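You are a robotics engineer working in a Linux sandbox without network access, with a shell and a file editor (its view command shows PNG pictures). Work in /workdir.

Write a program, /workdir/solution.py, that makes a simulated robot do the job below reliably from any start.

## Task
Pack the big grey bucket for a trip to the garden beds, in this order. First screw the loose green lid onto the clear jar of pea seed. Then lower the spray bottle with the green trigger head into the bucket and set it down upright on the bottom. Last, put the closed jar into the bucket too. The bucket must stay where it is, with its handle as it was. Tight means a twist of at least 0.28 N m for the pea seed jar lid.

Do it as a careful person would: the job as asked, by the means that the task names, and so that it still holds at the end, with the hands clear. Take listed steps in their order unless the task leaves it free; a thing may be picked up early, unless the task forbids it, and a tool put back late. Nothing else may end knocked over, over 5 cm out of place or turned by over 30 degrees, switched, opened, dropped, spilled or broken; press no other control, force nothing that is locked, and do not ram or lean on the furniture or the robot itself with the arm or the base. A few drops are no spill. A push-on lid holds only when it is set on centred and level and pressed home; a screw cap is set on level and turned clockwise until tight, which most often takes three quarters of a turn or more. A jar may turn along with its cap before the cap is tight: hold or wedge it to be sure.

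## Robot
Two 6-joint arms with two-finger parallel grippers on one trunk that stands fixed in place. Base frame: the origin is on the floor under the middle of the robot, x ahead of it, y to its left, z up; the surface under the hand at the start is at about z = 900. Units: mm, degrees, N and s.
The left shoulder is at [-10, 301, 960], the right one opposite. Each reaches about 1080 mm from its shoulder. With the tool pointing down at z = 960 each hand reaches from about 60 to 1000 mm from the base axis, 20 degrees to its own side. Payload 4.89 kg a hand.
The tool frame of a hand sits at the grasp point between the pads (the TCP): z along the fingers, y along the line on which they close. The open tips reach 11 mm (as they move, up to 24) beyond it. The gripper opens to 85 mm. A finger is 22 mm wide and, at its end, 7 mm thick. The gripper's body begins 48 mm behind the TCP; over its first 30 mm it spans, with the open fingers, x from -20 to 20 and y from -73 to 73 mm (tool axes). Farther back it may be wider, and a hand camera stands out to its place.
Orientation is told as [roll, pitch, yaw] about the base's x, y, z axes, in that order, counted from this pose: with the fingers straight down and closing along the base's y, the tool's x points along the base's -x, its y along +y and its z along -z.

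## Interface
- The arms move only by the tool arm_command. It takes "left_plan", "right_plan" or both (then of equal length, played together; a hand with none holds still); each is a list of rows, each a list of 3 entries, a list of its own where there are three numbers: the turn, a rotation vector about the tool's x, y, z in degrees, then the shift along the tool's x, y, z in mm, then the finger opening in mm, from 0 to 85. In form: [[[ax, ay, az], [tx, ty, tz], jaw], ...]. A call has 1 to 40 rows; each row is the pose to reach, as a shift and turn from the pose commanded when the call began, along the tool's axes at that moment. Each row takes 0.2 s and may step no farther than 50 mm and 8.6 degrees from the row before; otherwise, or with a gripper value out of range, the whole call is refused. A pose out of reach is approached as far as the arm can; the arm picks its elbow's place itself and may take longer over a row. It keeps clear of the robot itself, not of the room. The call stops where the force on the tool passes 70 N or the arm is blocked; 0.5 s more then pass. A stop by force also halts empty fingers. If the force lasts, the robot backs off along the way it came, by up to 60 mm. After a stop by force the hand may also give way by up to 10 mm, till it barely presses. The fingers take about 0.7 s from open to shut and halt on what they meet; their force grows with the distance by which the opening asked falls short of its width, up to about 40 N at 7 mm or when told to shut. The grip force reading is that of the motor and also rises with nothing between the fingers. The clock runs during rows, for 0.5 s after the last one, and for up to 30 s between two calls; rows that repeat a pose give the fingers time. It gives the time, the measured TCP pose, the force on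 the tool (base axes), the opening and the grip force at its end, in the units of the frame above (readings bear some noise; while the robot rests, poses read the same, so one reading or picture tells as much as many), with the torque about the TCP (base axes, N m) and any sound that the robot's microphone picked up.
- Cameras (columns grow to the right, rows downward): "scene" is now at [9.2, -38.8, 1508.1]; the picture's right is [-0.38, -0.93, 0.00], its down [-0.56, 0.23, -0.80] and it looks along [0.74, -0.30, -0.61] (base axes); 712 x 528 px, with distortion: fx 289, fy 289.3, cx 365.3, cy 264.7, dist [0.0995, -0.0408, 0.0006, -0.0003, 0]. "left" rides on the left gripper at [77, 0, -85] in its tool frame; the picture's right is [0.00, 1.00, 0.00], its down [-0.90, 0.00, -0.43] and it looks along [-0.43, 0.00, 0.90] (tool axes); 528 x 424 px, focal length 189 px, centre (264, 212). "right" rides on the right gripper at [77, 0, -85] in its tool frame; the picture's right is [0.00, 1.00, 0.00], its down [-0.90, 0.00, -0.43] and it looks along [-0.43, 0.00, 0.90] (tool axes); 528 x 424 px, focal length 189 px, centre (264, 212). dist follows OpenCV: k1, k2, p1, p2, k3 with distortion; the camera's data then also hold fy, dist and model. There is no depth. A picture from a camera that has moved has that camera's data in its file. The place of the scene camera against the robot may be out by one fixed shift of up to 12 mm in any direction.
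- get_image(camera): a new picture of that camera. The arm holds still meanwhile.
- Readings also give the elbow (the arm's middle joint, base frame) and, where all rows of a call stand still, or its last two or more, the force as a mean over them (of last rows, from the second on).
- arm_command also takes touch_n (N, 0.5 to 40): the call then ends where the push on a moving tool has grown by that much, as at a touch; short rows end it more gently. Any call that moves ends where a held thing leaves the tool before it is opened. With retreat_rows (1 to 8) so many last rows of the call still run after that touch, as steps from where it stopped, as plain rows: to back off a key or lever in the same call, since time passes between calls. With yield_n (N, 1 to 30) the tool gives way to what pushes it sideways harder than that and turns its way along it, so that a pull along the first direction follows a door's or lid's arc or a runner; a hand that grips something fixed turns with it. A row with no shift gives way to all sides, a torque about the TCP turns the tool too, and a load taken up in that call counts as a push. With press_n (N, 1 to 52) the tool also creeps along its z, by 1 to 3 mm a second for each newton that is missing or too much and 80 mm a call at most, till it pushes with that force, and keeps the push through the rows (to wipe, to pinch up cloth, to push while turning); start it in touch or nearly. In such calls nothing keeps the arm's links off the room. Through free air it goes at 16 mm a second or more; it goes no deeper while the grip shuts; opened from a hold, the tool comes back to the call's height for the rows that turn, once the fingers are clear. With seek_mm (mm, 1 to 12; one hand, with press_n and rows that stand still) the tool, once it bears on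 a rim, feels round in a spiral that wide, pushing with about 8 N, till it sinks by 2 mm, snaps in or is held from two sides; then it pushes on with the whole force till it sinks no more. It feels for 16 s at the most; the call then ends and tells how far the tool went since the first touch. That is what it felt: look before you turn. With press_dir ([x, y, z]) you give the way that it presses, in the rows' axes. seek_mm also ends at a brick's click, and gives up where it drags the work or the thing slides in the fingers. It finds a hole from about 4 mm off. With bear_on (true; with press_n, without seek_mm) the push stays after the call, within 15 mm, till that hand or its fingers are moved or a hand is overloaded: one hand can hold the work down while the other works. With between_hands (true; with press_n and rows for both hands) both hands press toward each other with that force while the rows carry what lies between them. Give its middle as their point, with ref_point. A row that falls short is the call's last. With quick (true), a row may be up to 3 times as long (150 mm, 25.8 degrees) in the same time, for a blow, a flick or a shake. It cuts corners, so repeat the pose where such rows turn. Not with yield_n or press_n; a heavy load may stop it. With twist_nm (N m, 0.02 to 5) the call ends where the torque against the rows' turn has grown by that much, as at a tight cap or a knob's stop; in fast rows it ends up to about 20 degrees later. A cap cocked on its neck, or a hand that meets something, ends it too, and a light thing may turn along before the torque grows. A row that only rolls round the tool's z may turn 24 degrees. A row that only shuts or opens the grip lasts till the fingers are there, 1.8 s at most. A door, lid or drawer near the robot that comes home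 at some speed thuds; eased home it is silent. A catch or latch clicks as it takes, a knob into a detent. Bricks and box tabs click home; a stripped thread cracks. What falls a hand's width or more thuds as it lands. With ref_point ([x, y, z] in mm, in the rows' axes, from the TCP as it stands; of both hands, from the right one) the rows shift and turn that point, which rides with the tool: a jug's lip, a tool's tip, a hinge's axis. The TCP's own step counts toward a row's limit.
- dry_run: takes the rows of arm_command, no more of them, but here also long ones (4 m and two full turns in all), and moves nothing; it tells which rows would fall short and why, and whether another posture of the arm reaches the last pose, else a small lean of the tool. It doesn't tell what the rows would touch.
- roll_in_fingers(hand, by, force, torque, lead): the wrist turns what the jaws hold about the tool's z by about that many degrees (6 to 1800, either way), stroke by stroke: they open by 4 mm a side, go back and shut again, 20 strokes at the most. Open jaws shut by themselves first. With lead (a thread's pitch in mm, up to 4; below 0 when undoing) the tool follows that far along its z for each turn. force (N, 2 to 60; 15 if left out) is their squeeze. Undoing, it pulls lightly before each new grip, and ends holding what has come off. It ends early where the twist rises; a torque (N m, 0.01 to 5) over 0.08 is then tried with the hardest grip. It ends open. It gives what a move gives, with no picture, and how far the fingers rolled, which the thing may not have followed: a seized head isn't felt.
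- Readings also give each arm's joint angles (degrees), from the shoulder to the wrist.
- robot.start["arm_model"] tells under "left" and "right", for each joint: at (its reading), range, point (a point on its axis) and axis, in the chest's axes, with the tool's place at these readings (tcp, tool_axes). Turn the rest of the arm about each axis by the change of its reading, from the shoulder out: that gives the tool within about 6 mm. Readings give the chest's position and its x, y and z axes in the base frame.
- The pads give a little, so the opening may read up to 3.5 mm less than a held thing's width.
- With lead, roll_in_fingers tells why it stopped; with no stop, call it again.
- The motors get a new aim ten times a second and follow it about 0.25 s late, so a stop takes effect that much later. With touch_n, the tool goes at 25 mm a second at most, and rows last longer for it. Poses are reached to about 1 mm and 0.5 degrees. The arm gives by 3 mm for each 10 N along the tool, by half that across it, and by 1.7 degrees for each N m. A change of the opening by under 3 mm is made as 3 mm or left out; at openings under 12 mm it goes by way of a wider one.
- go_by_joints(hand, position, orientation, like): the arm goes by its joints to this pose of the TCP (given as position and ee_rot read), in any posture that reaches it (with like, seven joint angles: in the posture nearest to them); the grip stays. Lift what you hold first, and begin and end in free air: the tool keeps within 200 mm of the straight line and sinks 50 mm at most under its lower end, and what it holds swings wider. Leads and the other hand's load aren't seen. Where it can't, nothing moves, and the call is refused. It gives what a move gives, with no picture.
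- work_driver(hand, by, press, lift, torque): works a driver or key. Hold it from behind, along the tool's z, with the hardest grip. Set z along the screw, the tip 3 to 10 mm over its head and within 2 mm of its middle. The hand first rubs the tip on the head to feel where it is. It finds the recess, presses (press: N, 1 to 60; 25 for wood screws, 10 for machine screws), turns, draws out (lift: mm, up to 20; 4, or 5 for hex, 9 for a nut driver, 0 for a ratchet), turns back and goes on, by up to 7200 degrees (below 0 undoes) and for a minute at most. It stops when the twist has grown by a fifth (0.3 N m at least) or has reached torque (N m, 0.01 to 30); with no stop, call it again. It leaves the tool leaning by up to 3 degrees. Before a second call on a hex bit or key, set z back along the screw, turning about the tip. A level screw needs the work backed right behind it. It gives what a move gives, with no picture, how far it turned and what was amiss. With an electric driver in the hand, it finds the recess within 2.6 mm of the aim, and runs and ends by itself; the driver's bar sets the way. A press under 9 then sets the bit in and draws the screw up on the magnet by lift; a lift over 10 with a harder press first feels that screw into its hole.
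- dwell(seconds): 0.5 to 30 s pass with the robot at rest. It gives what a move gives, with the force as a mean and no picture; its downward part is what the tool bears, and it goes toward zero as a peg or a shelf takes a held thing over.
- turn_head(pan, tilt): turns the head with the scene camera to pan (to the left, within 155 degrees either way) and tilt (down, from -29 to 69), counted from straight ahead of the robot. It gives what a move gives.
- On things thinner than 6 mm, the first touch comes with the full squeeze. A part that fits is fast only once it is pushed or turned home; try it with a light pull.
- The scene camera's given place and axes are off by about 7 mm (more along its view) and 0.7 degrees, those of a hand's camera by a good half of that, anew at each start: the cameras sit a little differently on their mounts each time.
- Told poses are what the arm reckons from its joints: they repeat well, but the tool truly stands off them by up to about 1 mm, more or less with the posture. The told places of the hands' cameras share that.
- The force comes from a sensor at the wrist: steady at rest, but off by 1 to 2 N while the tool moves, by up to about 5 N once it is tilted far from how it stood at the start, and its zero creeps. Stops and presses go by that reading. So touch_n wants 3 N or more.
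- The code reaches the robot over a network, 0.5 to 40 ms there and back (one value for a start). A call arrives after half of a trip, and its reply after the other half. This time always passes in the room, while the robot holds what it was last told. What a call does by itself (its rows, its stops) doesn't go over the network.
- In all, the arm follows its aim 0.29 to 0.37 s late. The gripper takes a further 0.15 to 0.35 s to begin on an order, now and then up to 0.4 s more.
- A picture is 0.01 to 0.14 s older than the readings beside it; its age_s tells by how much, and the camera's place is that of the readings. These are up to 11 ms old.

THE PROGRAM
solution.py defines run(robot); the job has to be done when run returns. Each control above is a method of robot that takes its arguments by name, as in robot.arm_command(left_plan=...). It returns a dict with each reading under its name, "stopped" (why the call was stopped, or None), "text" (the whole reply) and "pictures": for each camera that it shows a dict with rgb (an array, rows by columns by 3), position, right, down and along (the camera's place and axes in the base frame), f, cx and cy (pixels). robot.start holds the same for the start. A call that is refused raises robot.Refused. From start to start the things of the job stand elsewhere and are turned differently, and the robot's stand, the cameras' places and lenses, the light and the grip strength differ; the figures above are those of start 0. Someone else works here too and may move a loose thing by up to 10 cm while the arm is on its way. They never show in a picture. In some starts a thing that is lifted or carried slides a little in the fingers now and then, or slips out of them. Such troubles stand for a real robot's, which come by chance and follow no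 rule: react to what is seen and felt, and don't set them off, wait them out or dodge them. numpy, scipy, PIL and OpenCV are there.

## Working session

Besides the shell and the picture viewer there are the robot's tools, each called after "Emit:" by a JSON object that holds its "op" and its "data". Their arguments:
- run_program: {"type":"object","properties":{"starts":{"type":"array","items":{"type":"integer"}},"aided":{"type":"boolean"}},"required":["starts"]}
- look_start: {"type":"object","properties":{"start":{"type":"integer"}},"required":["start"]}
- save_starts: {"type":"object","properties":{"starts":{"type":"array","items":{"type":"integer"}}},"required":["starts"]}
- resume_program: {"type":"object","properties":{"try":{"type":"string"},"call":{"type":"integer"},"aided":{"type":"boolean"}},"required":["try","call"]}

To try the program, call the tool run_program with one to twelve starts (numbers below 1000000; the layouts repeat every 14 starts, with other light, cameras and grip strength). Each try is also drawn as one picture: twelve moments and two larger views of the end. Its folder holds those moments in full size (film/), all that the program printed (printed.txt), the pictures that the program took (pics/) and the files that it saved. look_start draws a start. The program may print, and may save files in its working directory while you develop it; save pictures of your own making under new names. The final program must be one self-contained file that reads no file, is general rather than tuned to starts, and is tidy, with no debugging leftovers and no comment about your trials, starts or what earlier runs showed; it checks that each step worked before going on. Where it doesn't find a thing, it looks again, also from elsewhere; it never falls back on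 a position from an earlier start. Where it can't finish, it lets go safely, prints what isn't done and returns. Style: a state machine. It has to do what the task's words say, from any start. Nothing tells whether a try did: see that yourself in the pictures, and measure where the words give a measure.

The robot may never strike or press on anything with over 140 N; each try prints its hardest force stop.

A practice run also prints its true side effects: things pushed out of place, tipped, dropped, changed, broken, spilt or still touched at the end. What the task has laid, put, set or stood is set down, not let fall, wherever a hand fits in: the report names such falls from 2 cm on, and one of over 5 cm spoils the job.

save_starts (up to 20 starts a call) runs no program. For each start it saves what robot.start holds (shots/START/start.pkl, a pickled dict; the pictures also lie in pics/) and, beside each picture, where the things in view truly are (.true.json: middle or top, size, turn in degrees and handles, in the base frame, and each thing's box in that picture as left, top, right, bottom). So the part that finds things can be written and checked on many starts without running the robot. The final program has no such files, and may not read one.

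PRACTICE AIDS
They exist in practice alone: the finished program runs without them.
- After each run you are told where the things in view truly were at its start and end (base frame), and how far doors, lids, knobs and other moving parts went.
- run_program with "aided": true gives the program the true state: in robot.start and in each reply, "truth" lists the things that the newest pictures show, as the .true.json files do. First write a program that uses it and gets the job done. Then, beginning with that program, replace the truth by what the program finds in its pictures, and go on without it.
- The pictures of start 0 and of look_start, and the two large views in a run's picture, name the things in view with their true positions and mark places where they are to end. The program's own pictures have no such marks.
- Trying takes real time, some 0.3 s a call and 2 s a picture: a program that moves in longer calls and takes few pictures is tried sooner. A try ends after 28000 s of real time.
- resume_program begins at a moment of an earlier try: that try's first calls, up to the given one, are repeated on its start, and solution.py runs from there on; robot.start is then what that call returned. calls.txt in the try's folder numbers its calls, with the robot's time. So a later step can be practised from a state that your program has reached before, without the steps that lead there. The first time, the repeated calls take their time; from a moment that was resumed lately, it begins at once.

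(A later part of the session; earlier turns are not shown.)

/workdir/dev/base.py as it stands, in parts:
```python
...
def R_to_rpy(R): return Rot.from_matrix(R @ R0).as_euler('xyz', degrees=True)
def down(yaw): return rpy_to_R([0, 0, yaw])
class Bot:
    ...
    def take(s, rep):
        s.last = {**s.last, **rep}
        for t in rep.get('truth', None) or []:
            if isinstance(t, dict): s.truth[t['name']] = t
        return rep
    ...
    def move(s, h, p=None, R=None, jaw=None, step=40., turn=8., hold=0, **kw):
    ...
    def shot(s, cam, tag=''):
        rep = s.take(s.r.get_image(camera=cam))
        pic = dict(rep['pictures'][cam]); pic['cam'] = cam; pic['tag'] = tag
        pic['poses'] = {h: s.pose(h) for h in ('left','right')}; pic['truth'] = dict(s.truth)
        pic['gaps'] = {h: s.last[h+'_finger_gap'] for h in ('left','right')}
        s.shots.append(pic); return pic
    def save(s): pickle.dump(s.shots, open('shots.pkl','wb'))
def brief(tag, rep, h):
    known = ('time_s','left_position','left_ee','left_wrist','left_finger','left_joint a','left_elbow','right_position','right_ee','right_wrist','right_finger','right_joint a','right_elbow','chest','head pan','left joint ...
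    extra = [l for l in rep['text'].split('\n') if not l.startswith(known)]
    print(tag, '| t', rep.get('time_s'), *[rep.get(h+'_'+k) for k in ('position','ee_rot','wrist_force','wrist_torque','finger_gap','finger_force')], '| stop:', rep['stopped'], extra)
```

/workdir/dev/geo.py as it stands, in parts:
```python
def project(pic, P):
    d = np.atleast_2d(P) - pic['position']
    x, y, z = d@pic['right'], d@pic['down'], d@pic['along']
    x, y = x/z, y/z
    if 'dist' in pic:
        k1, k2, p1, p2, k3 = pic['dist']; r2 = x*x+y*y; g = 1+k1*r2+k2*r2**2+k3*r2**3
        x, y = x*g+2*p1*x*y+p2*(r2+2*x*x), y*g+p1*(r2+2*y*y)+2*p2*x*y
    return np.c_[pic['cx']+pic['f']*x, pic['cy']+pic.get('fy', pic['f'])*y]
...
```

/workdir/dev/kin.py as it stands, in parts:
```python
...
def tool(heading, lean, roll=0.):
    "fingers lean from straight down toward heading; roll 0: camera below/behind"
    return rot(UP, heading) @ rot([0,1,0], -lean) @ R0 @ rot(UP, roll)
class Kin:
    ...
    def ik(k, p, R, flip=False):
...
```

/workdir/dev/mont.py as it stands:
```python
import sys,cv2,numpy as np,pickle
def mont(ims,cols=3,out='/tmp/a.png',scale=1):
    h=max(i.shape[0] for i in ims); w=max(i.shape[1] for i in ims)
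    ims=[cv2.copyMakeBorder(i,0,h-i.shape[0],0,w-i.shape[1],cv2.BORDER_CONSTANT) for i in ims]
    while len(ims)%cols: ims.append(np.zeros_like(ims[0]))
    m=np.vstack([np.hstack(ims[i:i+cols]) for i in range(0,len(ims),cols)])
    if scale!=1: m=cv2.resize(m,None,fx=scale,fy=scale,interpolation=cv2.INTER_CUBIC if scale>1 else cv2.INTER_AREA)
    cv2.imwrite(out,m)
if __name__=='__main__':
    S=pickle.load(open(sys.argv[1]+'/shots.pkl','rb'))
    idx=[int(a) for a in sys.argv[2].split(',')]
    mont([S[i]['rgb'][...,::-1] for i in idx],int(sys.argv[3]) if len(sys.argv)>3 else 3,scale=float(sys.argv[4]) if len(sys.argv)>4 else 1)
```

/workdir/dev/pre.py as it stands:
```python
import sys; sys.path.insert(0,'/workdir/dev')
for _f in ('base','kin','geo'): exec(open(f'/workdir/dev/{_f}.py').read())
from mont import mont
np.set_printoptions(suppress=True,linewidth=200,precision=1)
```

View /tmp/a.png

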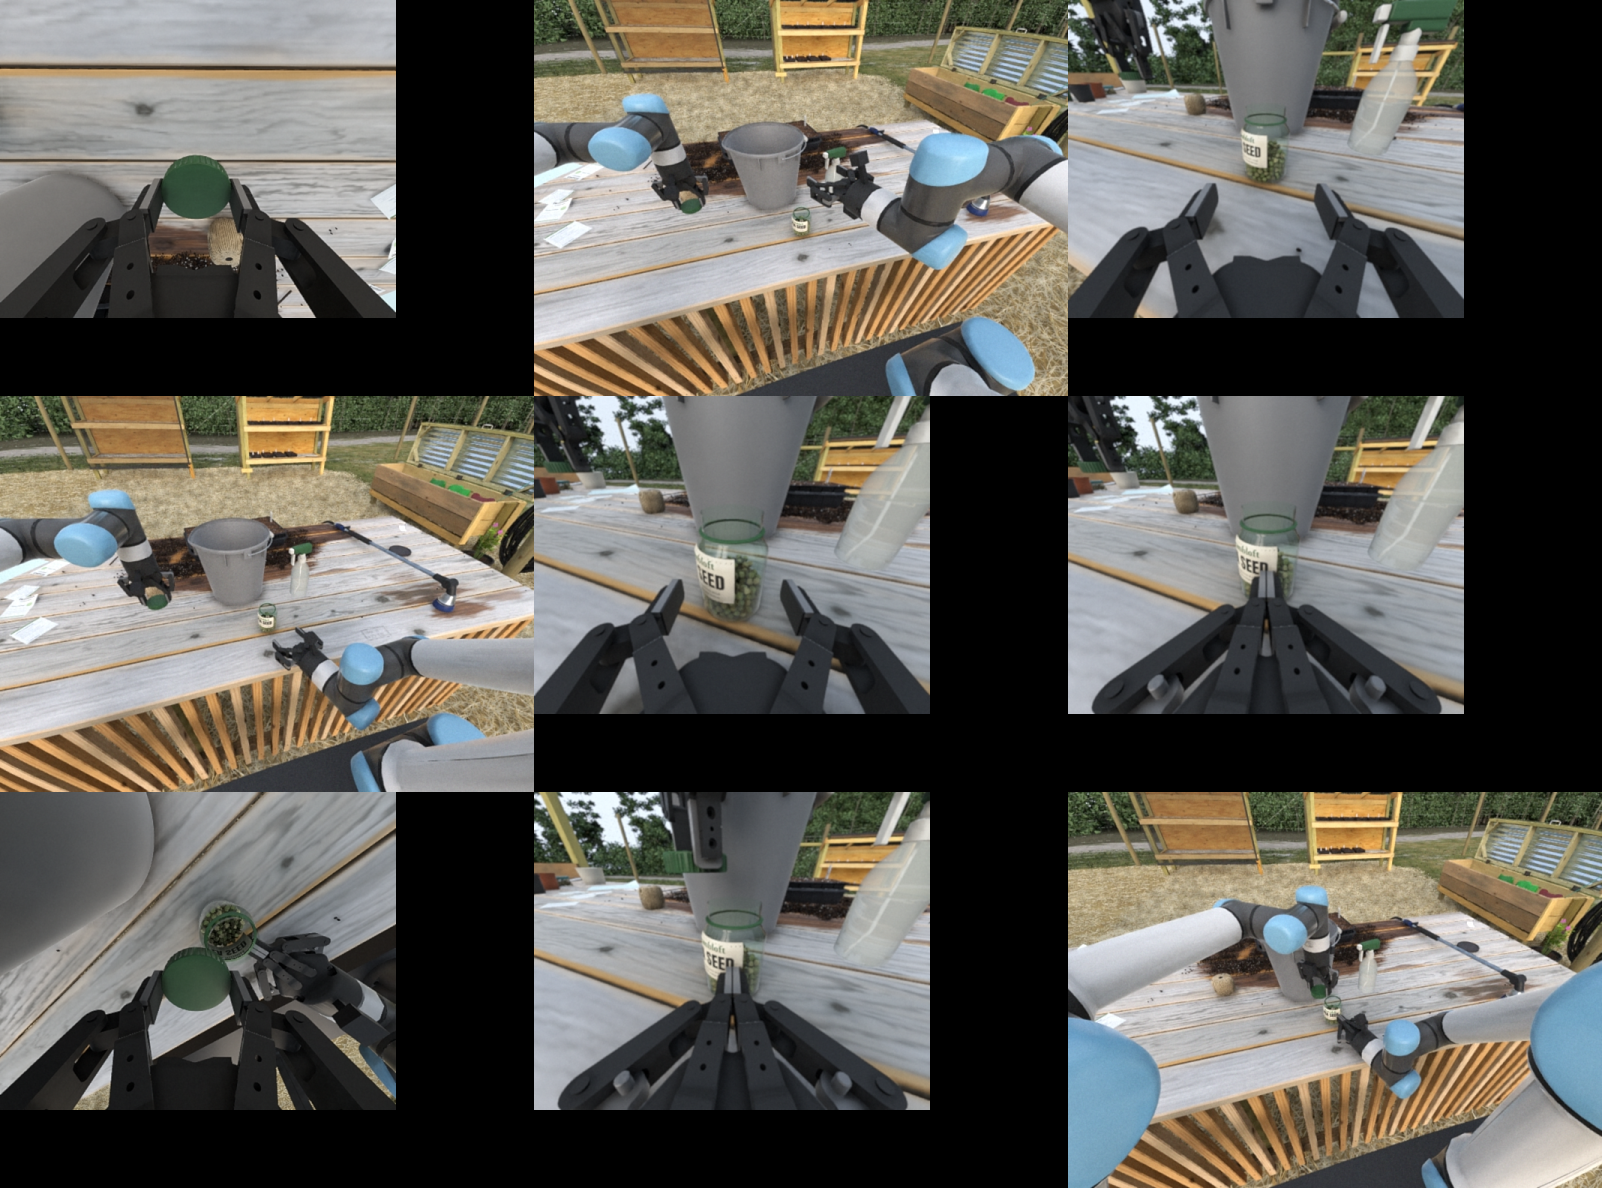

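```bash
cd /workdir; cat > dev/e3.py <<'EOF'
def run(robot):
    b = Bot(robot); T = b.truth; K = {h: Kin(robot.start, h) for h in ('left','right')}
    b.move('left', [400, 350, 1300], down(0))
    b.move('right', [350, -420, 1356], down(0))
    Rh = tool(20, 85, 180); high = np.array([520, -60, 1180.])
    q = K['right'].ik(high, Rh, True)['q']
    b.take(robot.go_by_joints(hand='right', position=list(map(float, high)), orientation=list(map(float, R_to_rpy(Rh))), like=list(map(float, q))))
    for lean in (90, 85, 80, 75, 70):
        Rh = tool(20, lean, 180)
        b.move('right', [580, 80, 1000], Rh)
        brief(f'lean {lean}', b.move('right', [580, 80, 890], Rh, touch_n=6, step=10), 'right')
        b.move('right', [580, 80, 1000], Rh)
    Rh = tool(30, 90, 180)
    b.move('right', [560, 0, 1100], Rh)
    side = Rh[:,1]*np.sign(Rh[1,1])
    b.move('left', np.array([560, 0, 1380.])-Rh[:,2]*140, down(30)); b.shot('left')
    b.move('right', jaw=58, hold=2); b.shot('left')
    b.move('right', None, tool(30, 90, 90), jaw=85); b.shot('left')
    b.move('right', jaw=58, hold=2); b.shot('left')
    b.move('right', jaw=24, hold=2); b.shot('left')
    b.save()
EOF
cat dev/base.py dev/kin.py dev/e3.py > solution.py
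```

```text
(no output)
```

Emit:
{"op": "run_program", "data": {"starts": [4], "aided": true}}

```text
start 4: the program ran to its end; ended at 48 s after 29 calls; force stops 0; side effects: none; picture: runs/004_start4/film.png
truly, at the start (base frame, mm): pea seed jar middle [400.0, -33.0, 951.0], turned -38.0 degrees; plant mister middle [760.0, -568.0, 1012.0], turned -74.0 degrees; bucket middle [779.0, -114.0, 1032.0], turned 166.0 degrees
truly, at the end (base frame, mm): pea seed jar middle [406.0, -58.0, 951.0], turned -34.0 degrees; plant mister middle [760.0, -568.0, 1012.0], turned -74.0 degrees; bucket middle [779.0, -114.0, 1032.0], turned 166.0 degrees; bucket handle middle [812.0, 14.0, 1138.0], turned to 93.0 degrees (shut 93.0, open -93.0); pea seed jar lid middle [600.0, 230.0, 907.0], turned -90.0 degrees; ball of twine middle [850.0, 197.0, 935.0], turned -90.0 degrees
truly, parts that move: bucket handle turns from 93 (shut) to -93 (open) degrees: 93 at the start, 93 to 93 on the way, 93 at the end
lean 90 | t 12.6 [569.0, 57.7, 1040.0] [-14.8, 88.5, -175.1] [-0.8, -0.9, 1.8] [-0.17, 0.38, 0.18] 85.2 0.0 | stop: stopped in row 2 (right hand): the force on the tool changed by as much as was asked; the commanded pose now lies on the row's line, as far along as the tool got ['stops so far: 1', "stopped in row 2 (right hand): the force on the tool changed by as much as was asked; the commanded pose now lies on the row's line, as far along as the tool got"]
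lean 85 | t 16.9 [577.2, 92.8, 1036.6] [-42.3, 88.8, 158.2] [-0.7, -0.6, 1.3] [-0.14, 0.29, 0.13] 85.2 0.1 | stop: stopped in row 2 (right hand): the arm was blocked (hand on something outside); the commanded pose is now the measured one ['the right wrist leant on something, up to 78 N', 'hardest press of base, trunk or arm so far: 75 N', 'stops so far: 4', 'stopped in row 2 (right hand): the arm was blocked (hand on something outside); the commanded pose is now the measured one']
lean 80 | t 22.0 [580.0, 80.3, 938.1] [1.6, 79.7, -158.2] [-1.2, -0.4, 1.6] [-0.14, 0.28, 0.07] 85.2 0.1 | stop: stopped in row 8 (right hand): the force on the tool changed by as much as was asked; the commanded pose now lies on the row's line, as far along as the tool got ['hardest press of base, trunk or arm so far: 75 N', 'stops so far: 4', "stopped in row 8 (right hand): the force on the tool changed by as much as was asked; the commanded pose now lies on the row's line, as far along as the tool got"]
lean 75 | t 27.6 [580.3, 79.9, 930.5] [-0.8, 75.0, -160.9] [-0.5, -0.5, 1.5] [-0.14, 0.26, 0.09] 85.2 0.0 | stop: stopped in row 9 (right hand): the force on the tool changed by as much as was asked; the commanded pose now lies on the row's line, as far along as the tool got ['hardest press of base, trunk or arm so far: 75 N', 'stops so far: 4', "stopped in row 9 (right hand): the force on the tool changed by as much as was asked; the commanded pose now lies on the row's line, as far along as the tool got"]
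lean 70 | t 33.5 [580.1, 80.3, 922.1] [0.6, 70.0, -159.7] [-1.7, -1.1, 1.7] [-0.09, 0.21, 0.11] 85.2 0.0 | stop: stopped in row 10 (right hand): the force on the tool changed by as much as was asked; the commanded pose now lies on the row's line, as far along as the tool got ['hardest press of base, trunk or arm so far: 75 N', 'stops so far: 4', "stopped in row 10 (right hand): the force on the tool changed by as much as was asked; the commanded pose now lies on the row's line, as far along as the tool got"]
```

```bash
cd /workdir; cat > /tmp/t.py <<'EOF'
exec(open("dev/pre.py").read())
S=pickle.load(open('runs/004_start4/shots.pkl','rb'))
ims=[]
for i in (0,1,2,3):
    p=S[i]; P,R=p['poses']['right']
    ax=1 if i<2 else 0
    k=3
    A,B=np.meshgrid(np.arange(-130,130,1/k),np.arange(-200,40,1/k))
    pts=P+A.reshape(-1,1)*R[:,ax]+B.reshape(-1,1)*R[:,2]
    uv=project(p,pts).astype(np.float32).reshape(A.shape+(2,))
    im=cv2.remap(p['rgb'][...,::-1],uv[...,0],uv[...,1],cv2.INTER_CUBIC)
    im=(255*(im/255.)**0.6).astype(np.uint8)
    for a in range(-120,130,20):
        cv2.line(im,((a+130)*k,0),((a+130)*k,im.shape[0]),(0,255,255) if a==0 else (0,150,150),1); cv2.putText(im,str(a),((a+130)*k+2,12),0,.4,(0,0,255))
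    for a in range(-200,40,20):
        cv2.line(im,(0,(a+200)*k),(im.shape[1],(a+200)*k),(0,255,255) if a==0 else (0,150,150),1); cv2.putText(im,str(a),(2,(a+200)*k-2),0,.4,(0,0,255))
    ims.append(im); print(R.T@(p['position']-P))
mont(ims,2)
EOF
python3 /tmp/t.py
```

```text
[ 360.8  -19.9 -205.3]
[ 360.7  -20.2 -204.8]
[  22.1  359.2 -208.7]
[  22.   359.3 -208.6]
```

View /tmp/a.png

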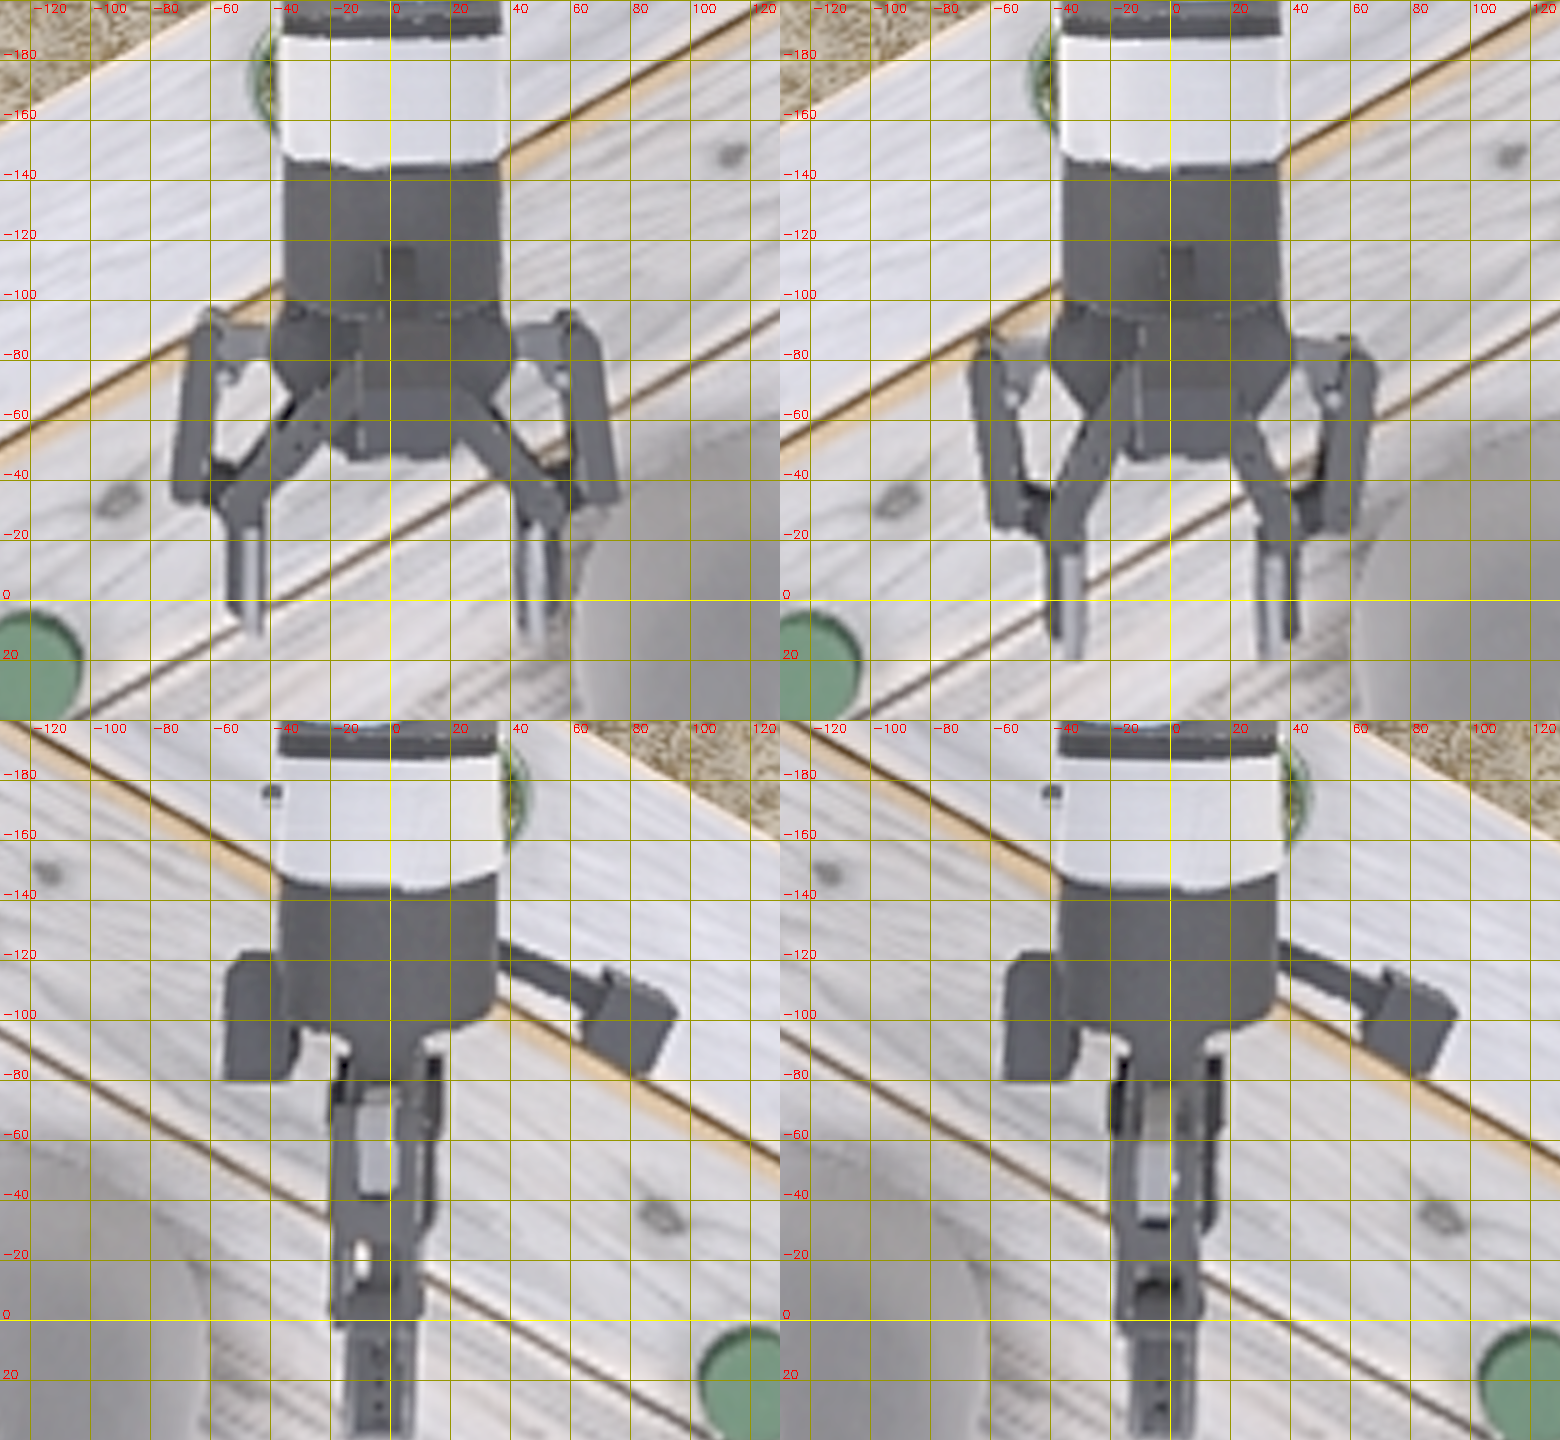

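```bash
cd /workdir; cat > dev/e2.py <<'EOF'
def run(robot):
    b = Bot(robot); T = b.truth; K = {h: Kin(robot.start, h) for h in ('left','right')}
    jar = np.array(T['pea seed jar']['centre'])
    b.move('left', [400, 350, 1300], down(0))
    b.move('left', [560, 200, 1100], down(0)); b.shot('left')
    lid = np.array(T['pea seed jar lid']['centre'])
    b.move('left', [lid[0], lid[1], 960], down(0), jaw=76); b.shot('left')
    brief('down', b.move('left', [lid[0], lid[1], 923], down(0), touch_n=8), 'left')
    brief('close', b.move('left', jaw=0), 'left')
    brief('lift', b.move('left', [lid[0], lid[1], 1050], down(0)), 'left'); b.shot('left')
    b.move('right', [350, -420, 1356], down(0))
    hd = 20; Rh = tool(hd, 89, 180); ph = np.array([jar[0], jar[1], 959.]); pre = ph - Rh[:,2]*110
    high = pre + [0, 0, 200]
    q = K['right'].ik(high, Rh, True)['q']
    rep = b.take(robot.go_by_joints(hand='right', position=list(map(float, high)), orientation=list(map(float, R_to_rpy(Rh))), like=list(map(float, q))))
    brief('pre', b.move('right', pre, Rh), 'right'); b.shot('right')
    brief('in', b.move('right', ph, Rh, touch_n=6), 'right')
    brief('close', b.move('right', jaw=0), 'right'); b.shot('right')
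    print(T['pea seed jar'])
    jar = np.array(T['pea seed jar']['centre'])
    b.move('left', [jar[0], jar[1], 1050], down(0))
    yaw = 165 - b.last['left_joint angles'][0]
    brief('over', b.move('left', [jar[0], jar[1], 1040], down(yaw)), 'left')
    brief('over', b.move('left', [jar[0], jar[1], 1035], down(yaw)), 'left'); b.shot('left'); b.shot('right')
    print(T['pea seed jar lid'])
    brief('touch', b.move('left', [jar[0], jar[1], 1005], down(yaw), touch_n=4, step=3), 'left'); b.shot('right'); print(T['pea seed jar lid'])
    for i in range(11):
        rows = [[[0,0,7.5*k],[0,0,0],0] for k in range(1,5)]
        rep = b.take(robot.arm_command(left_plan=rows, press_n=6, twist_nm=0.4)); brief(f'turn {i}', rep, 'left')
        print('    ', rep['right_wrist_force'], rep['right_wrist_torque'], T['pea seed jar lid'], T['pea seed jar']['yaw'])
        if rep['stopped']: break
    b.shot('right'); b.shot('scene'); b.shot('left'); print(T)
    b.save()
EOF
cat dev/base.py dev/kin.py dev/e2.py > solution.py
```

```text
(no output)
```

Emit:
{"op": "run_program", "data": {"starts": [3], "aided": true}}

```text
start 3: the program ran to its end; ended at 52 s after 35 calls; force stops 0; side effects: pea jar is still touched; pea jar/cap is still touched; picture: runs/005_start3/film.png
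truly, at the start (base frame, mm): pea seed jar middle [530.0, -154.0, 951.0], turned -130.0 degrees; plant mister middle [683.0, -319.0, 1012.0], turned -76.0 degrees; bucket middle [768.0, -79.0, 1032.0], turned 14.0 degrees; plant mister trigger middle [676.0, -289.0, 1078.0], turned to -0.0 degrees (shut 0.0, open 20.0)
truly, at the end (base frame, mm): pea seed jar middle [530.0, -153.0, 951.0], turned -129.0 degrees; plant mister middle [683.0, -319.0, 1012.0], turned -76.0 degrees; bucket middle [768.0, -79.0, 1032.0], turned 14.0 degrees; pea seed jar lid middle [530.0, -153.0, 999.0], turned 141.0 degrees; plant mister trigger middle [676.0, -289.0, 1078.0], turned to -0.0 degrees (shut 0.0, open 20.0)
truly, parts that move: plant mister trigger turns from 0 (shut) to 20 (open) degrees: -0 at the start, -0 to -0 on the way, -0 at the end; bucket handle turns from 93 (shut) to -93 (open) degrees: 93 at the start, 93 to 93 on the way, 93 at the end
129.0
turn 7 | t 50.1 [530.4, -153.4, 1004.0] [0.1, 0.1, -115.0] [-0.3, -1.0, 3.9] [-0.08, 0.03, 0.07] 56.4 32.8 | stop: None []
     [-3.0, -2.3, 0.5] [-0.11, 0.08, 0.07] {'name': 'pea seed jar lid', 'centre': [530.0, -153.0, 999.0], 'size': [58.0, 57.0, 15.0], 'yaw': 167.0, 'tilt': 0, 'foot_top_z': [992.0, 1007.0]} -129.0
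turn 8 | t 51.7 [530.3, -152.8, 1003.7] [0.0, -0.1, -140.9] [-0.5, 0.7, 0.1] [0.01, -0.09, -0.52] 56.4 33.2 | stop: stopped in row 4 (left hand): the torque grew by the amount asked; the commanded pose is now the measured one ['stopped in row 4 (left hand): the torque grew by the amount asked; the commanded pose is now the measured one']
     [-2.6, -2.5, 0.5] [-0.05, 0.12, 0.57] {'name': 'pea seed jar lid', 'centre': [530.0, -153.0, 999.0], 'size': [58.0, 57.0, 15.0], 'yaw': 141.0, 'tilt': 0, 'foot_top_z': [992.0, 1007.0]} -129.0
{'pea seed jar': {'name': 'pea seed jar', 'centre': [530.0, -153.0, 952.0], 'size': [68.0, 68.0, 103.0], 'yaw': -129.0, 'tilt': 0, 'foot_top_z': [900.0, 1003.0]}, 'plant mister': {'name': 'plant mister', 'centre': [683.0, -319.0, 1012.0], 'size': [94.0, 74.0, 225.0], 'yaw': -76.0, 'tilt': 0, 'foot_top_z': [900.0, 1125.0]}, 'bucket': {'name': 'bucket', 'centre': [768.0, -79.0, 1032.0], 'size': [280.0, 276.0, 265.0], 'yaw': 14.0, 'tilt': 0, 'foot_top_z': [900.0, 1165.0]}, 'plant mister trigger': {'name': 'plant mister trigger', 'centre': [676.0, -289.0, 1078.0], 'handles': [[675.0, -285.0, 1074.0]], 'moves': 'turns', 'axis': [-0.97, -0.24, 0.0], 'pivot': [676.0, -290.0, 1103.0], 'now': -0.0, 'shut_open': [0.0, 20.0]}, 'pea seed jar lid': {'name': 'pea seed jar lid', 'centre': [530.0, -153.0, 999.0], 'size': [58.0, 57.0, 15.0], 'yaw': 141.0, 'tilt': 0, 'foot_top_z': [992.0, 1007.0]}, 'ball of twine': {'name': 'ball of twine', 'centre': [811.0, 241.0, 935.0], 'size': [73.0, 73.0, 70.0], 'yaw': -90.0, 'tilt': 0, 'foot_top_z': [900.0, 970.0]}, 'late cabbage seed packet': {'name': 'late cabbage seed packet', 'centre': [718.0, 608.0, 901.0], 'corners': [[785.0, 618.0, 900.0], [712.0, 676.0, 900.0], [650.0, 597.0, 903.0], [724.0, 540.0, 903.0]], 'top_z':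 903.0, 'own_corners': [[650.0, 597.0, 903.0], [724.0, 540.0, 903.0], [785.0, 618.0, 900.0], [712.0, 676.0, 900.0]], 'lies_open': 1.0}, 'bucket handle': {'name': 'bucket handle', 'centre': [801.0, -208.0, 1138.0], 'handles': [[804.0, -220.0, 1137.0]], 'moves': 'turns', 'axis': [0.97, 0.25, 0.0], 'pivot': [768.0, -79.0, 1145.0], 'now': 93.0, 'shut_open': [93.0, -93.0]}}
```

```bash
cd /workdir; sed -e "s/'name': 'pea seed jar lid', //; s/'size': \[[^]]*\], //; s/; the commanded pose.*//" runs/005_start3/printed.txt | cut -c1-210 | head -26;  python3 dev/mont.py runs/005_start3 3,4,5,6,7,8,10,9 4 0.75
```

```text
down | t 8.0 [599.9, 180.0, 923.6] [0.1, -0.1, 0.0] [0.2, -0.1, 0.6] [0.02, 0.04, 0.02] 76.3 0.0 | stop: None []
close | t 10.0 [599.9, 180.0, 923.7] [0.1, -0.1, -0.1] [0.0, 0.0, 3.3] [0.04, 0.08, 0.03] 57.6 37.5 | stop: None ['left_mean force: [0.06, -0.02, 2.54]', 'right_mean force: [-0.54, -0.16, -0.09]']
lift | t 11.5 [599.8, 180.2, 1049.3] [0.1, 0.0, 0.0] [-0.2, -0.2, 0.1] [0.04, -0.04, -0.01] 56.9 34.5 | stop: None []
pre | t 20.1 [426.0, -191.4, 961.2] [-14.7, 89.2, -175.0] [-2.9, -1.5, 0.3] [-0.04, 0.05, -0.02] 85.2 0.0 | stop: None []
in | t 26.1 [530.1, -153.6, 958.8] [-13.7, 89.1, -173.5] [-3.4, -2.2, 0.0] [-0.05, 0.01, 0.04] 85.2 0.2 | stop: None []
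close | t 28.2 [529.9, -153.6, 958.8] [-4.8, 88.9, -164.7] [-3.2, -2.6, 0.1] [-0.02, 0.03, 0.07] 67.6 38.0 | stop: None ['left_mean force: [0.23, 0.1, 0.18]', 'right_mean force: [-3.08, -2.3, 0.14]']
{'name': 'pea seed jar', 'centre': [530.0, -153.0, 952.0], 'yaw': -129.0, 'tilt': 0, 'foot_top_z': [900.0, 1003.0]}
over | t 34.5 [529.7, -152.7, 1040.1] [0.3, -0.2, 124.6] [-0.2, 0.0, 0.9] [0.0, -0.04, 0.01] 56.4 32.7 | stop: None []
over | t 35.3 [529.8, -152.7, 1035.6] [0.0, 0.2, 125.1] [-0.1, -0.4, 0.7] [0.07, 0.0, 0.01] 56.4 33.2 | stop: None []
{'centre': [530.0, -153.0, 1031.0], 'yaw': 47.0, 'tilt': 0, 'foot_top_z': [1023.0, 1039.0]}
touch | t 38.5 [530.2, -153.5, 1006.9] [-0.1, -0.2, 124.7] [-2.1, -0.1, -1.3] [-0.06, -0.4, 0.03] 56.4 33.2 | stop: stopped in row 11 (left hand): the force on the tool changed by as much as was asked
{'centre': [530.0, -153.0, 1002.0], 'yaw': 47.0, 'tilt': 0, 'foot_top_z': [994.0, 1010.0]}
turn 0 | t 40.0 [530.1, -153.2, 1006.4] [-0.1, -0.1, 94.9] [-0.7, -0.6, 4.7] [0.08, 0.0, 0.06] 56.4 32.9 | stop: None []
     [-3.1, -0.9, -0.2] [-0.02, 0.01, 0.06] {'centre': [530.0, -153.0, 1002.0], 'yaw': 17.0, 'tilt': 0, 'foot_top_z': [994.0, 1009.0]} -129.0
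turn 1 | t 41.5 [530.1, -153.2, 1006.0] [-0.1, -0.1, 64.7] [-0.6, -0.5, 6.8] [0.07, 0.01, 0.07] 56.4 33.2 | stop: None []
     [-3.0, -1.2, -0.2] [-0.02, -0.01, 0.06] {'centre': [530.0, -153.0, 1001.0], 'yaw': -13.0, 'tilt': 0, 'foot_top_z': [994.0, 1009.0]} -129.0
turn 2 | t 42.9 [530.1, -153.0, 1005.5] [-0.1, -0.2, 34.9] [-0.2, -0.5, 5.1] [0.04, 0.03, 0.07] 56.4 33.1 | stop: None []
     [-3.2, -1.1, 0.0] [-0.03, 0.02, 0.04] {'centre': [530.0, -153.0, 1001.0], 'yaw': -43.0, 'tilt': 0, 'foot_top_z': [993.0, 1009.0]} -129.0
turn 3 | t 44.4 [530.1, -153.0, 1005.2] [-0.1, -0.2, 4.7] [-0.2, -0.5, 4.4] [0.04, 0.04, 0.07] 56.4 33.0 | stop: None []
     [-3.0, -1.3, -0.1] [-0.03, 0.0, 0.05] {'centre': [530.0, -153.0, 1001.0], 'yaw': -73.0, 'tilt': 0, 'foot_top_z': [993.0, 1008.0]} -129.0
turn 4 | t 45.8 [530.2, -153.1, 1004.9] [0.0, -0.2, -25.0] [-0.7, -0.1, 4.8] [-0.05, 0.0, 0.06] 56.4 33.6 | stop: None []
     [-2.7, -1.6, 0.0] [-0.02, 0.02, 0.04] {'centre': [530.0, -153.0, 1000.0], 'yaw': -103.0, 'tilt': 0, 'foot_top_z': [993.0, 1008.0]} -129.0
turn 5 | t 47.2 [530.2, -153.2, 1004.6] [0.2, -0.1, -55.2] [-0.1, -0.6, 4.6] [-0.21, 0.11, 0.06] 56.4 33.3 | stop: None []
     [-2.4, -1.5, 0.4] [0.02, 0.0, -0.03] {'centre': [530.0, -153.0, 1000.0], 'yaw': -133.0, 'tilt': 0, 'foot_top_z': [992.0, 1008.0]} -129.0
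turn 6 | t 48.7 [530.3, -153.4, 1004.3] [0.1, 0.0, -84.9] [-0.3, -0.5, 5.8] [-0.02, 0.0, 0.03] 56.4 33.4 | stop: None []
     [-2.4, -1.4, 0.6] [-0.15, 0.15, 0.01] {'centre': [530.0, -153.0, 1000.0], 'yaw': -163.0, 'tilt': 0, 'foot_top_z': [992.0, 1007.0]} -129.0
```

View /tmp/a.png

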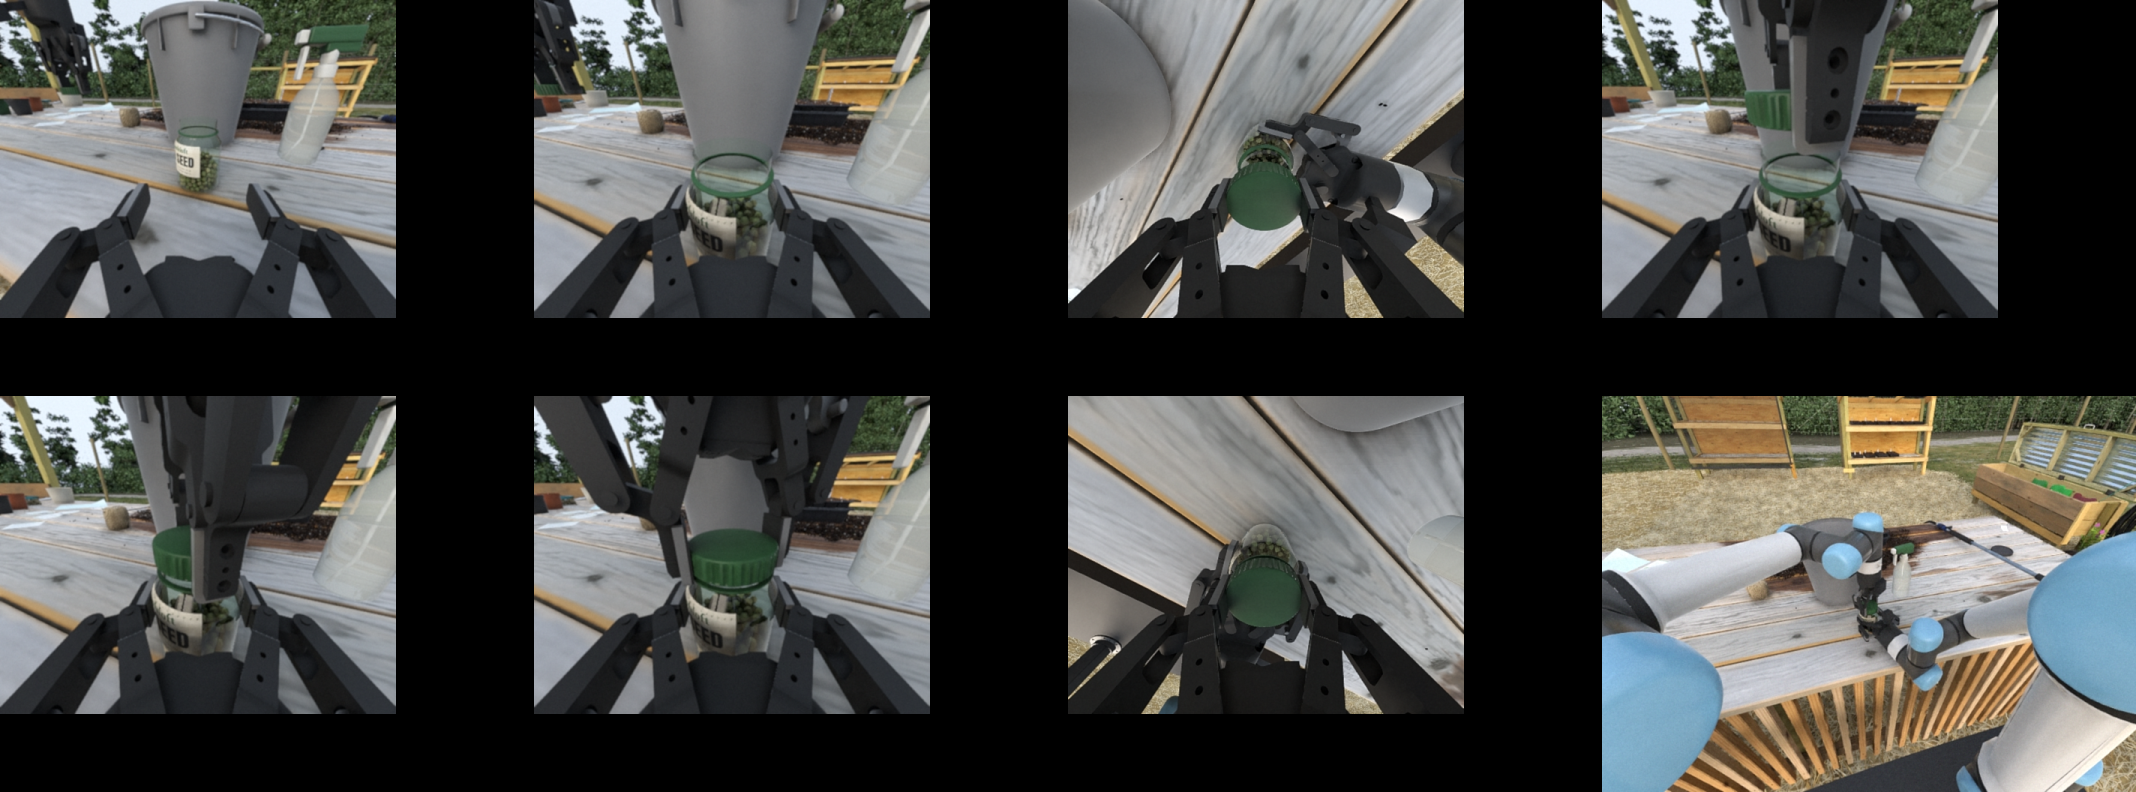

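```bash
cd /workdir; cat > /tmp/t.py <<'EOF'
exec(open("dev/pre.py").read())
A=pickle.load(open('runs/003_start3/shots.pkl','rb'));B=pickle.load(open('runs/005_start3/shots.pkl','rb'))
for S in (A,B):
  for p in S: print(p['cam'],p['poses']['left'][0],p['gaps']['left'],p['truth']['pea seed jar lid']['centre'],p['truth']['pea seed jar lid']['tilt'],p['truth']['pea seed jar lid']['yaw'])
ims=[cv2.resize(p['rgb'][160:340,170:360,::-1],None,fx=3,fy=3,interpolation=cv2.INTER_CUBIC) for p in (A[2],B[2],B[5])]
ims+=[cv2.resize(p['rgb'][100:280,170:360,::-1],None,fx=3,fy=3,interpolation=cv2.INTER_CUBIC) for p in (B[4],B[6],B[8])]
mont([(255*(i/255.)**.7).astype(np.uint8) for i in ims],3)
EOF
python3 /tmp/t.py
```

```text
left [ 560.3  200.9 1099.6] 85.2 [600.0, 180.0, 907.0] 0 -90.0
left [600.2 180.5 959.9] 76.3 [600.0, 180.0, 907.0] 0 -90.0
left [ 599.8  180.1 1049.2] 57.6 [599.0, 180.0, 1033.0] 0 -90.0
scene [ 599.7  179.9 1049.3] 57.6 [599.0, 180.0, 1033.0] 0 -90.0
right [ 599.8  180.  1049.3] 57.6 [599.0, 180.0, 1033.0] 0 -90.0
scene [ 599.8  180.  1049.3] 57.6 [599.0, 180.0, 1033.0] 0 -90.0
right [ 599.9  180.1 1049.3] 57.6 [599.0, 180.0, 1033.0] 0 -90.0
right [ 599.7  180.  1049.3] 57.6 [599.0, 180.0, 1033.0] 0 -90.0
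scene [ 599.7  180.  1049.3] 57.6 [599.0, 180.0, 1033.0] 0 -90.0
left [ 557.9 -107.  1050.2] 57.6 [558.0, -108.0, 1034.0] 0 50.0
right [ 557.9 -107.  1050.2] 57.6 [558.0, -108.0, 1034.0] 0 50.0
scene [ 557.9 -107.  1050.2] 57.6 [558.0, -108.0, 1034.0] 0 50.0
left [ 560.5  200.7 1099.4] 85.2 [600.0, 180.0, 907.0] 0 -90.0
left [601.2 181.  959.9] 76.3 [600.0, 180.0, 907.0] 0 -90.0
left [ 599.8  180.2 1049.3] 56.9 [600.0, 180.0, 1035.0] 0 -78.0
right [ 599.9  180.3 1049.4] 56.9 [600.0, 180.0, 1035.0] 0 -78.0
right [ 599.7  180.  1049.3] 56.9 [600.0, 180.0, 1035.0] 0 -78.0
left [ 529.8 -152.7 1035.6] 56.4 [530.0, -153.0, 1031.0] 0 47.0
right [ 529.8 -152.7 1035.6] 56.4 [530.0, -153.0, 1031.0] 0 47.0
right [ 530.2 -153.5 1006.9] 56.4 [530.0, -153.0, 1002.0] 0 47.0
right [ 530.3 -152.8 1003.7] 56.4 [530.0, -153.0, 999.0] 0 141.0
scene [ 530.3 -152.8 1003.7] 56.4 [530.0, -153.0, 999.0] 0 141.0
left [ 530.3 -152.8 1003.7] 56.4 [530.0, -153.0, 999.0] 0 141.0
```

View /tmp/a.png

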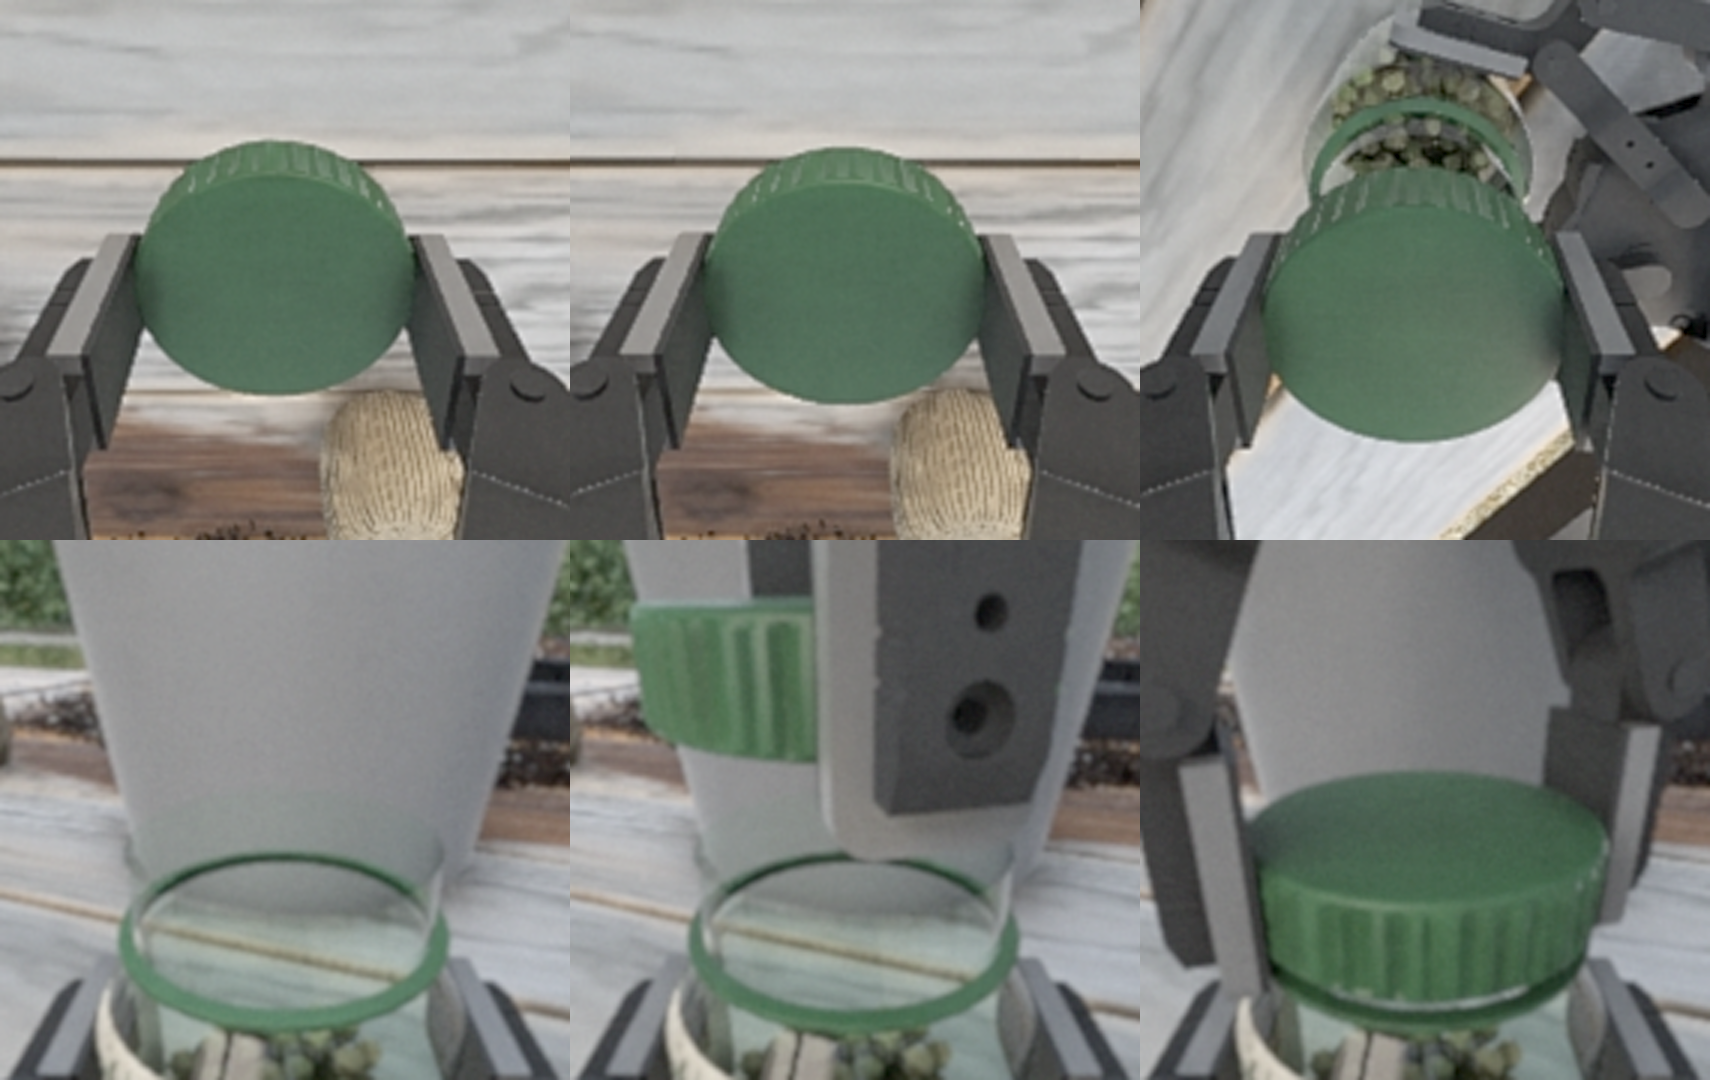

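Emit:
{"op": "save_starts", "data": {"starts": [20,21,22,23,24,25,26,27,28,29,30,31,32,33,34,35,36,37,38,39]}}

```text
shots/20: start.pkl, pics/000_scene.true.json, pics/000_right.true.json, pics/000_left.true.json
shots/21: start.pkl, pics/000_scene.true.json, pics/000_right.true.json, pics/000_left.true.json
shots/22: start.pkl, pics/000_scene.true.json, pics/000_right.true.json, pics/000_left.true.json
shots/23: start.pkl, pics/000_scene.true.json, pics/000_right.true.json, pics/000_left.true.json
shots/24: start.pkl, pics/000_scene.true.json, pics/000_right.true.json, pics/000_left.true.json
shots/25: start.pkl, pics/000_scene.true.json, pics/000_right.true.json, pics/000_left.true.json
shots/26: start.pkl, pics/000_scene.true.json, pics/000_right.true.json, pics/000_left.true.json
shots/27: start.pkl, pics/000_scene.true.json, pics/000_right.true.json, pics/000_left.true.json
shots/28: start.pkl, pics/000_scene.true.json, pics/000_right.true.json, pics/000_left.true.json
shots/29: start.pkl, pics/000_scene.true.json, pics/000_right.true.json, pics/000_left.true.json
shots/30: start.pkl, pics/000_scene.true.json, pics/000_right.true.json, pics/000_left.true.json
shots/31: start.pkl, pics/000_scene.true.json, pics/000_right.true.json, pics/000_left.true.json
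shots/32: start.pkl, pics/000_scene.true.json, pics/000_right.true.json, pics/000_left.true.json
shots/33: start.pkl, pics/000_scene.true.json, pics/000_right.true.json, pics/000_left.true.json
shots/34: start.pkl, pics/000_scene.true.json, pics/000_right.true.json, pics/000_left.true.json
shots/35: start.pkl, pics/000_scene.true.json, pics/000_right.true.json, pics/000_left.true.json
shots/36: start.pkl, pics/000_scene.true.json, pics/000_right.true.json, pics/000_left.true.json
shots/37: start.pkl, pics/000_scene.true.json, pics/000_right.true.json, pics/000_left.true.json
shots/38: start.pkl, pics/000_scene.true.json, pics/000_right.true.json, pics/000_left.true.json
shots/39: start.pkl, pics/000_scene.true.json, pics/000_right.true.json, pics/000_left.true.json
```

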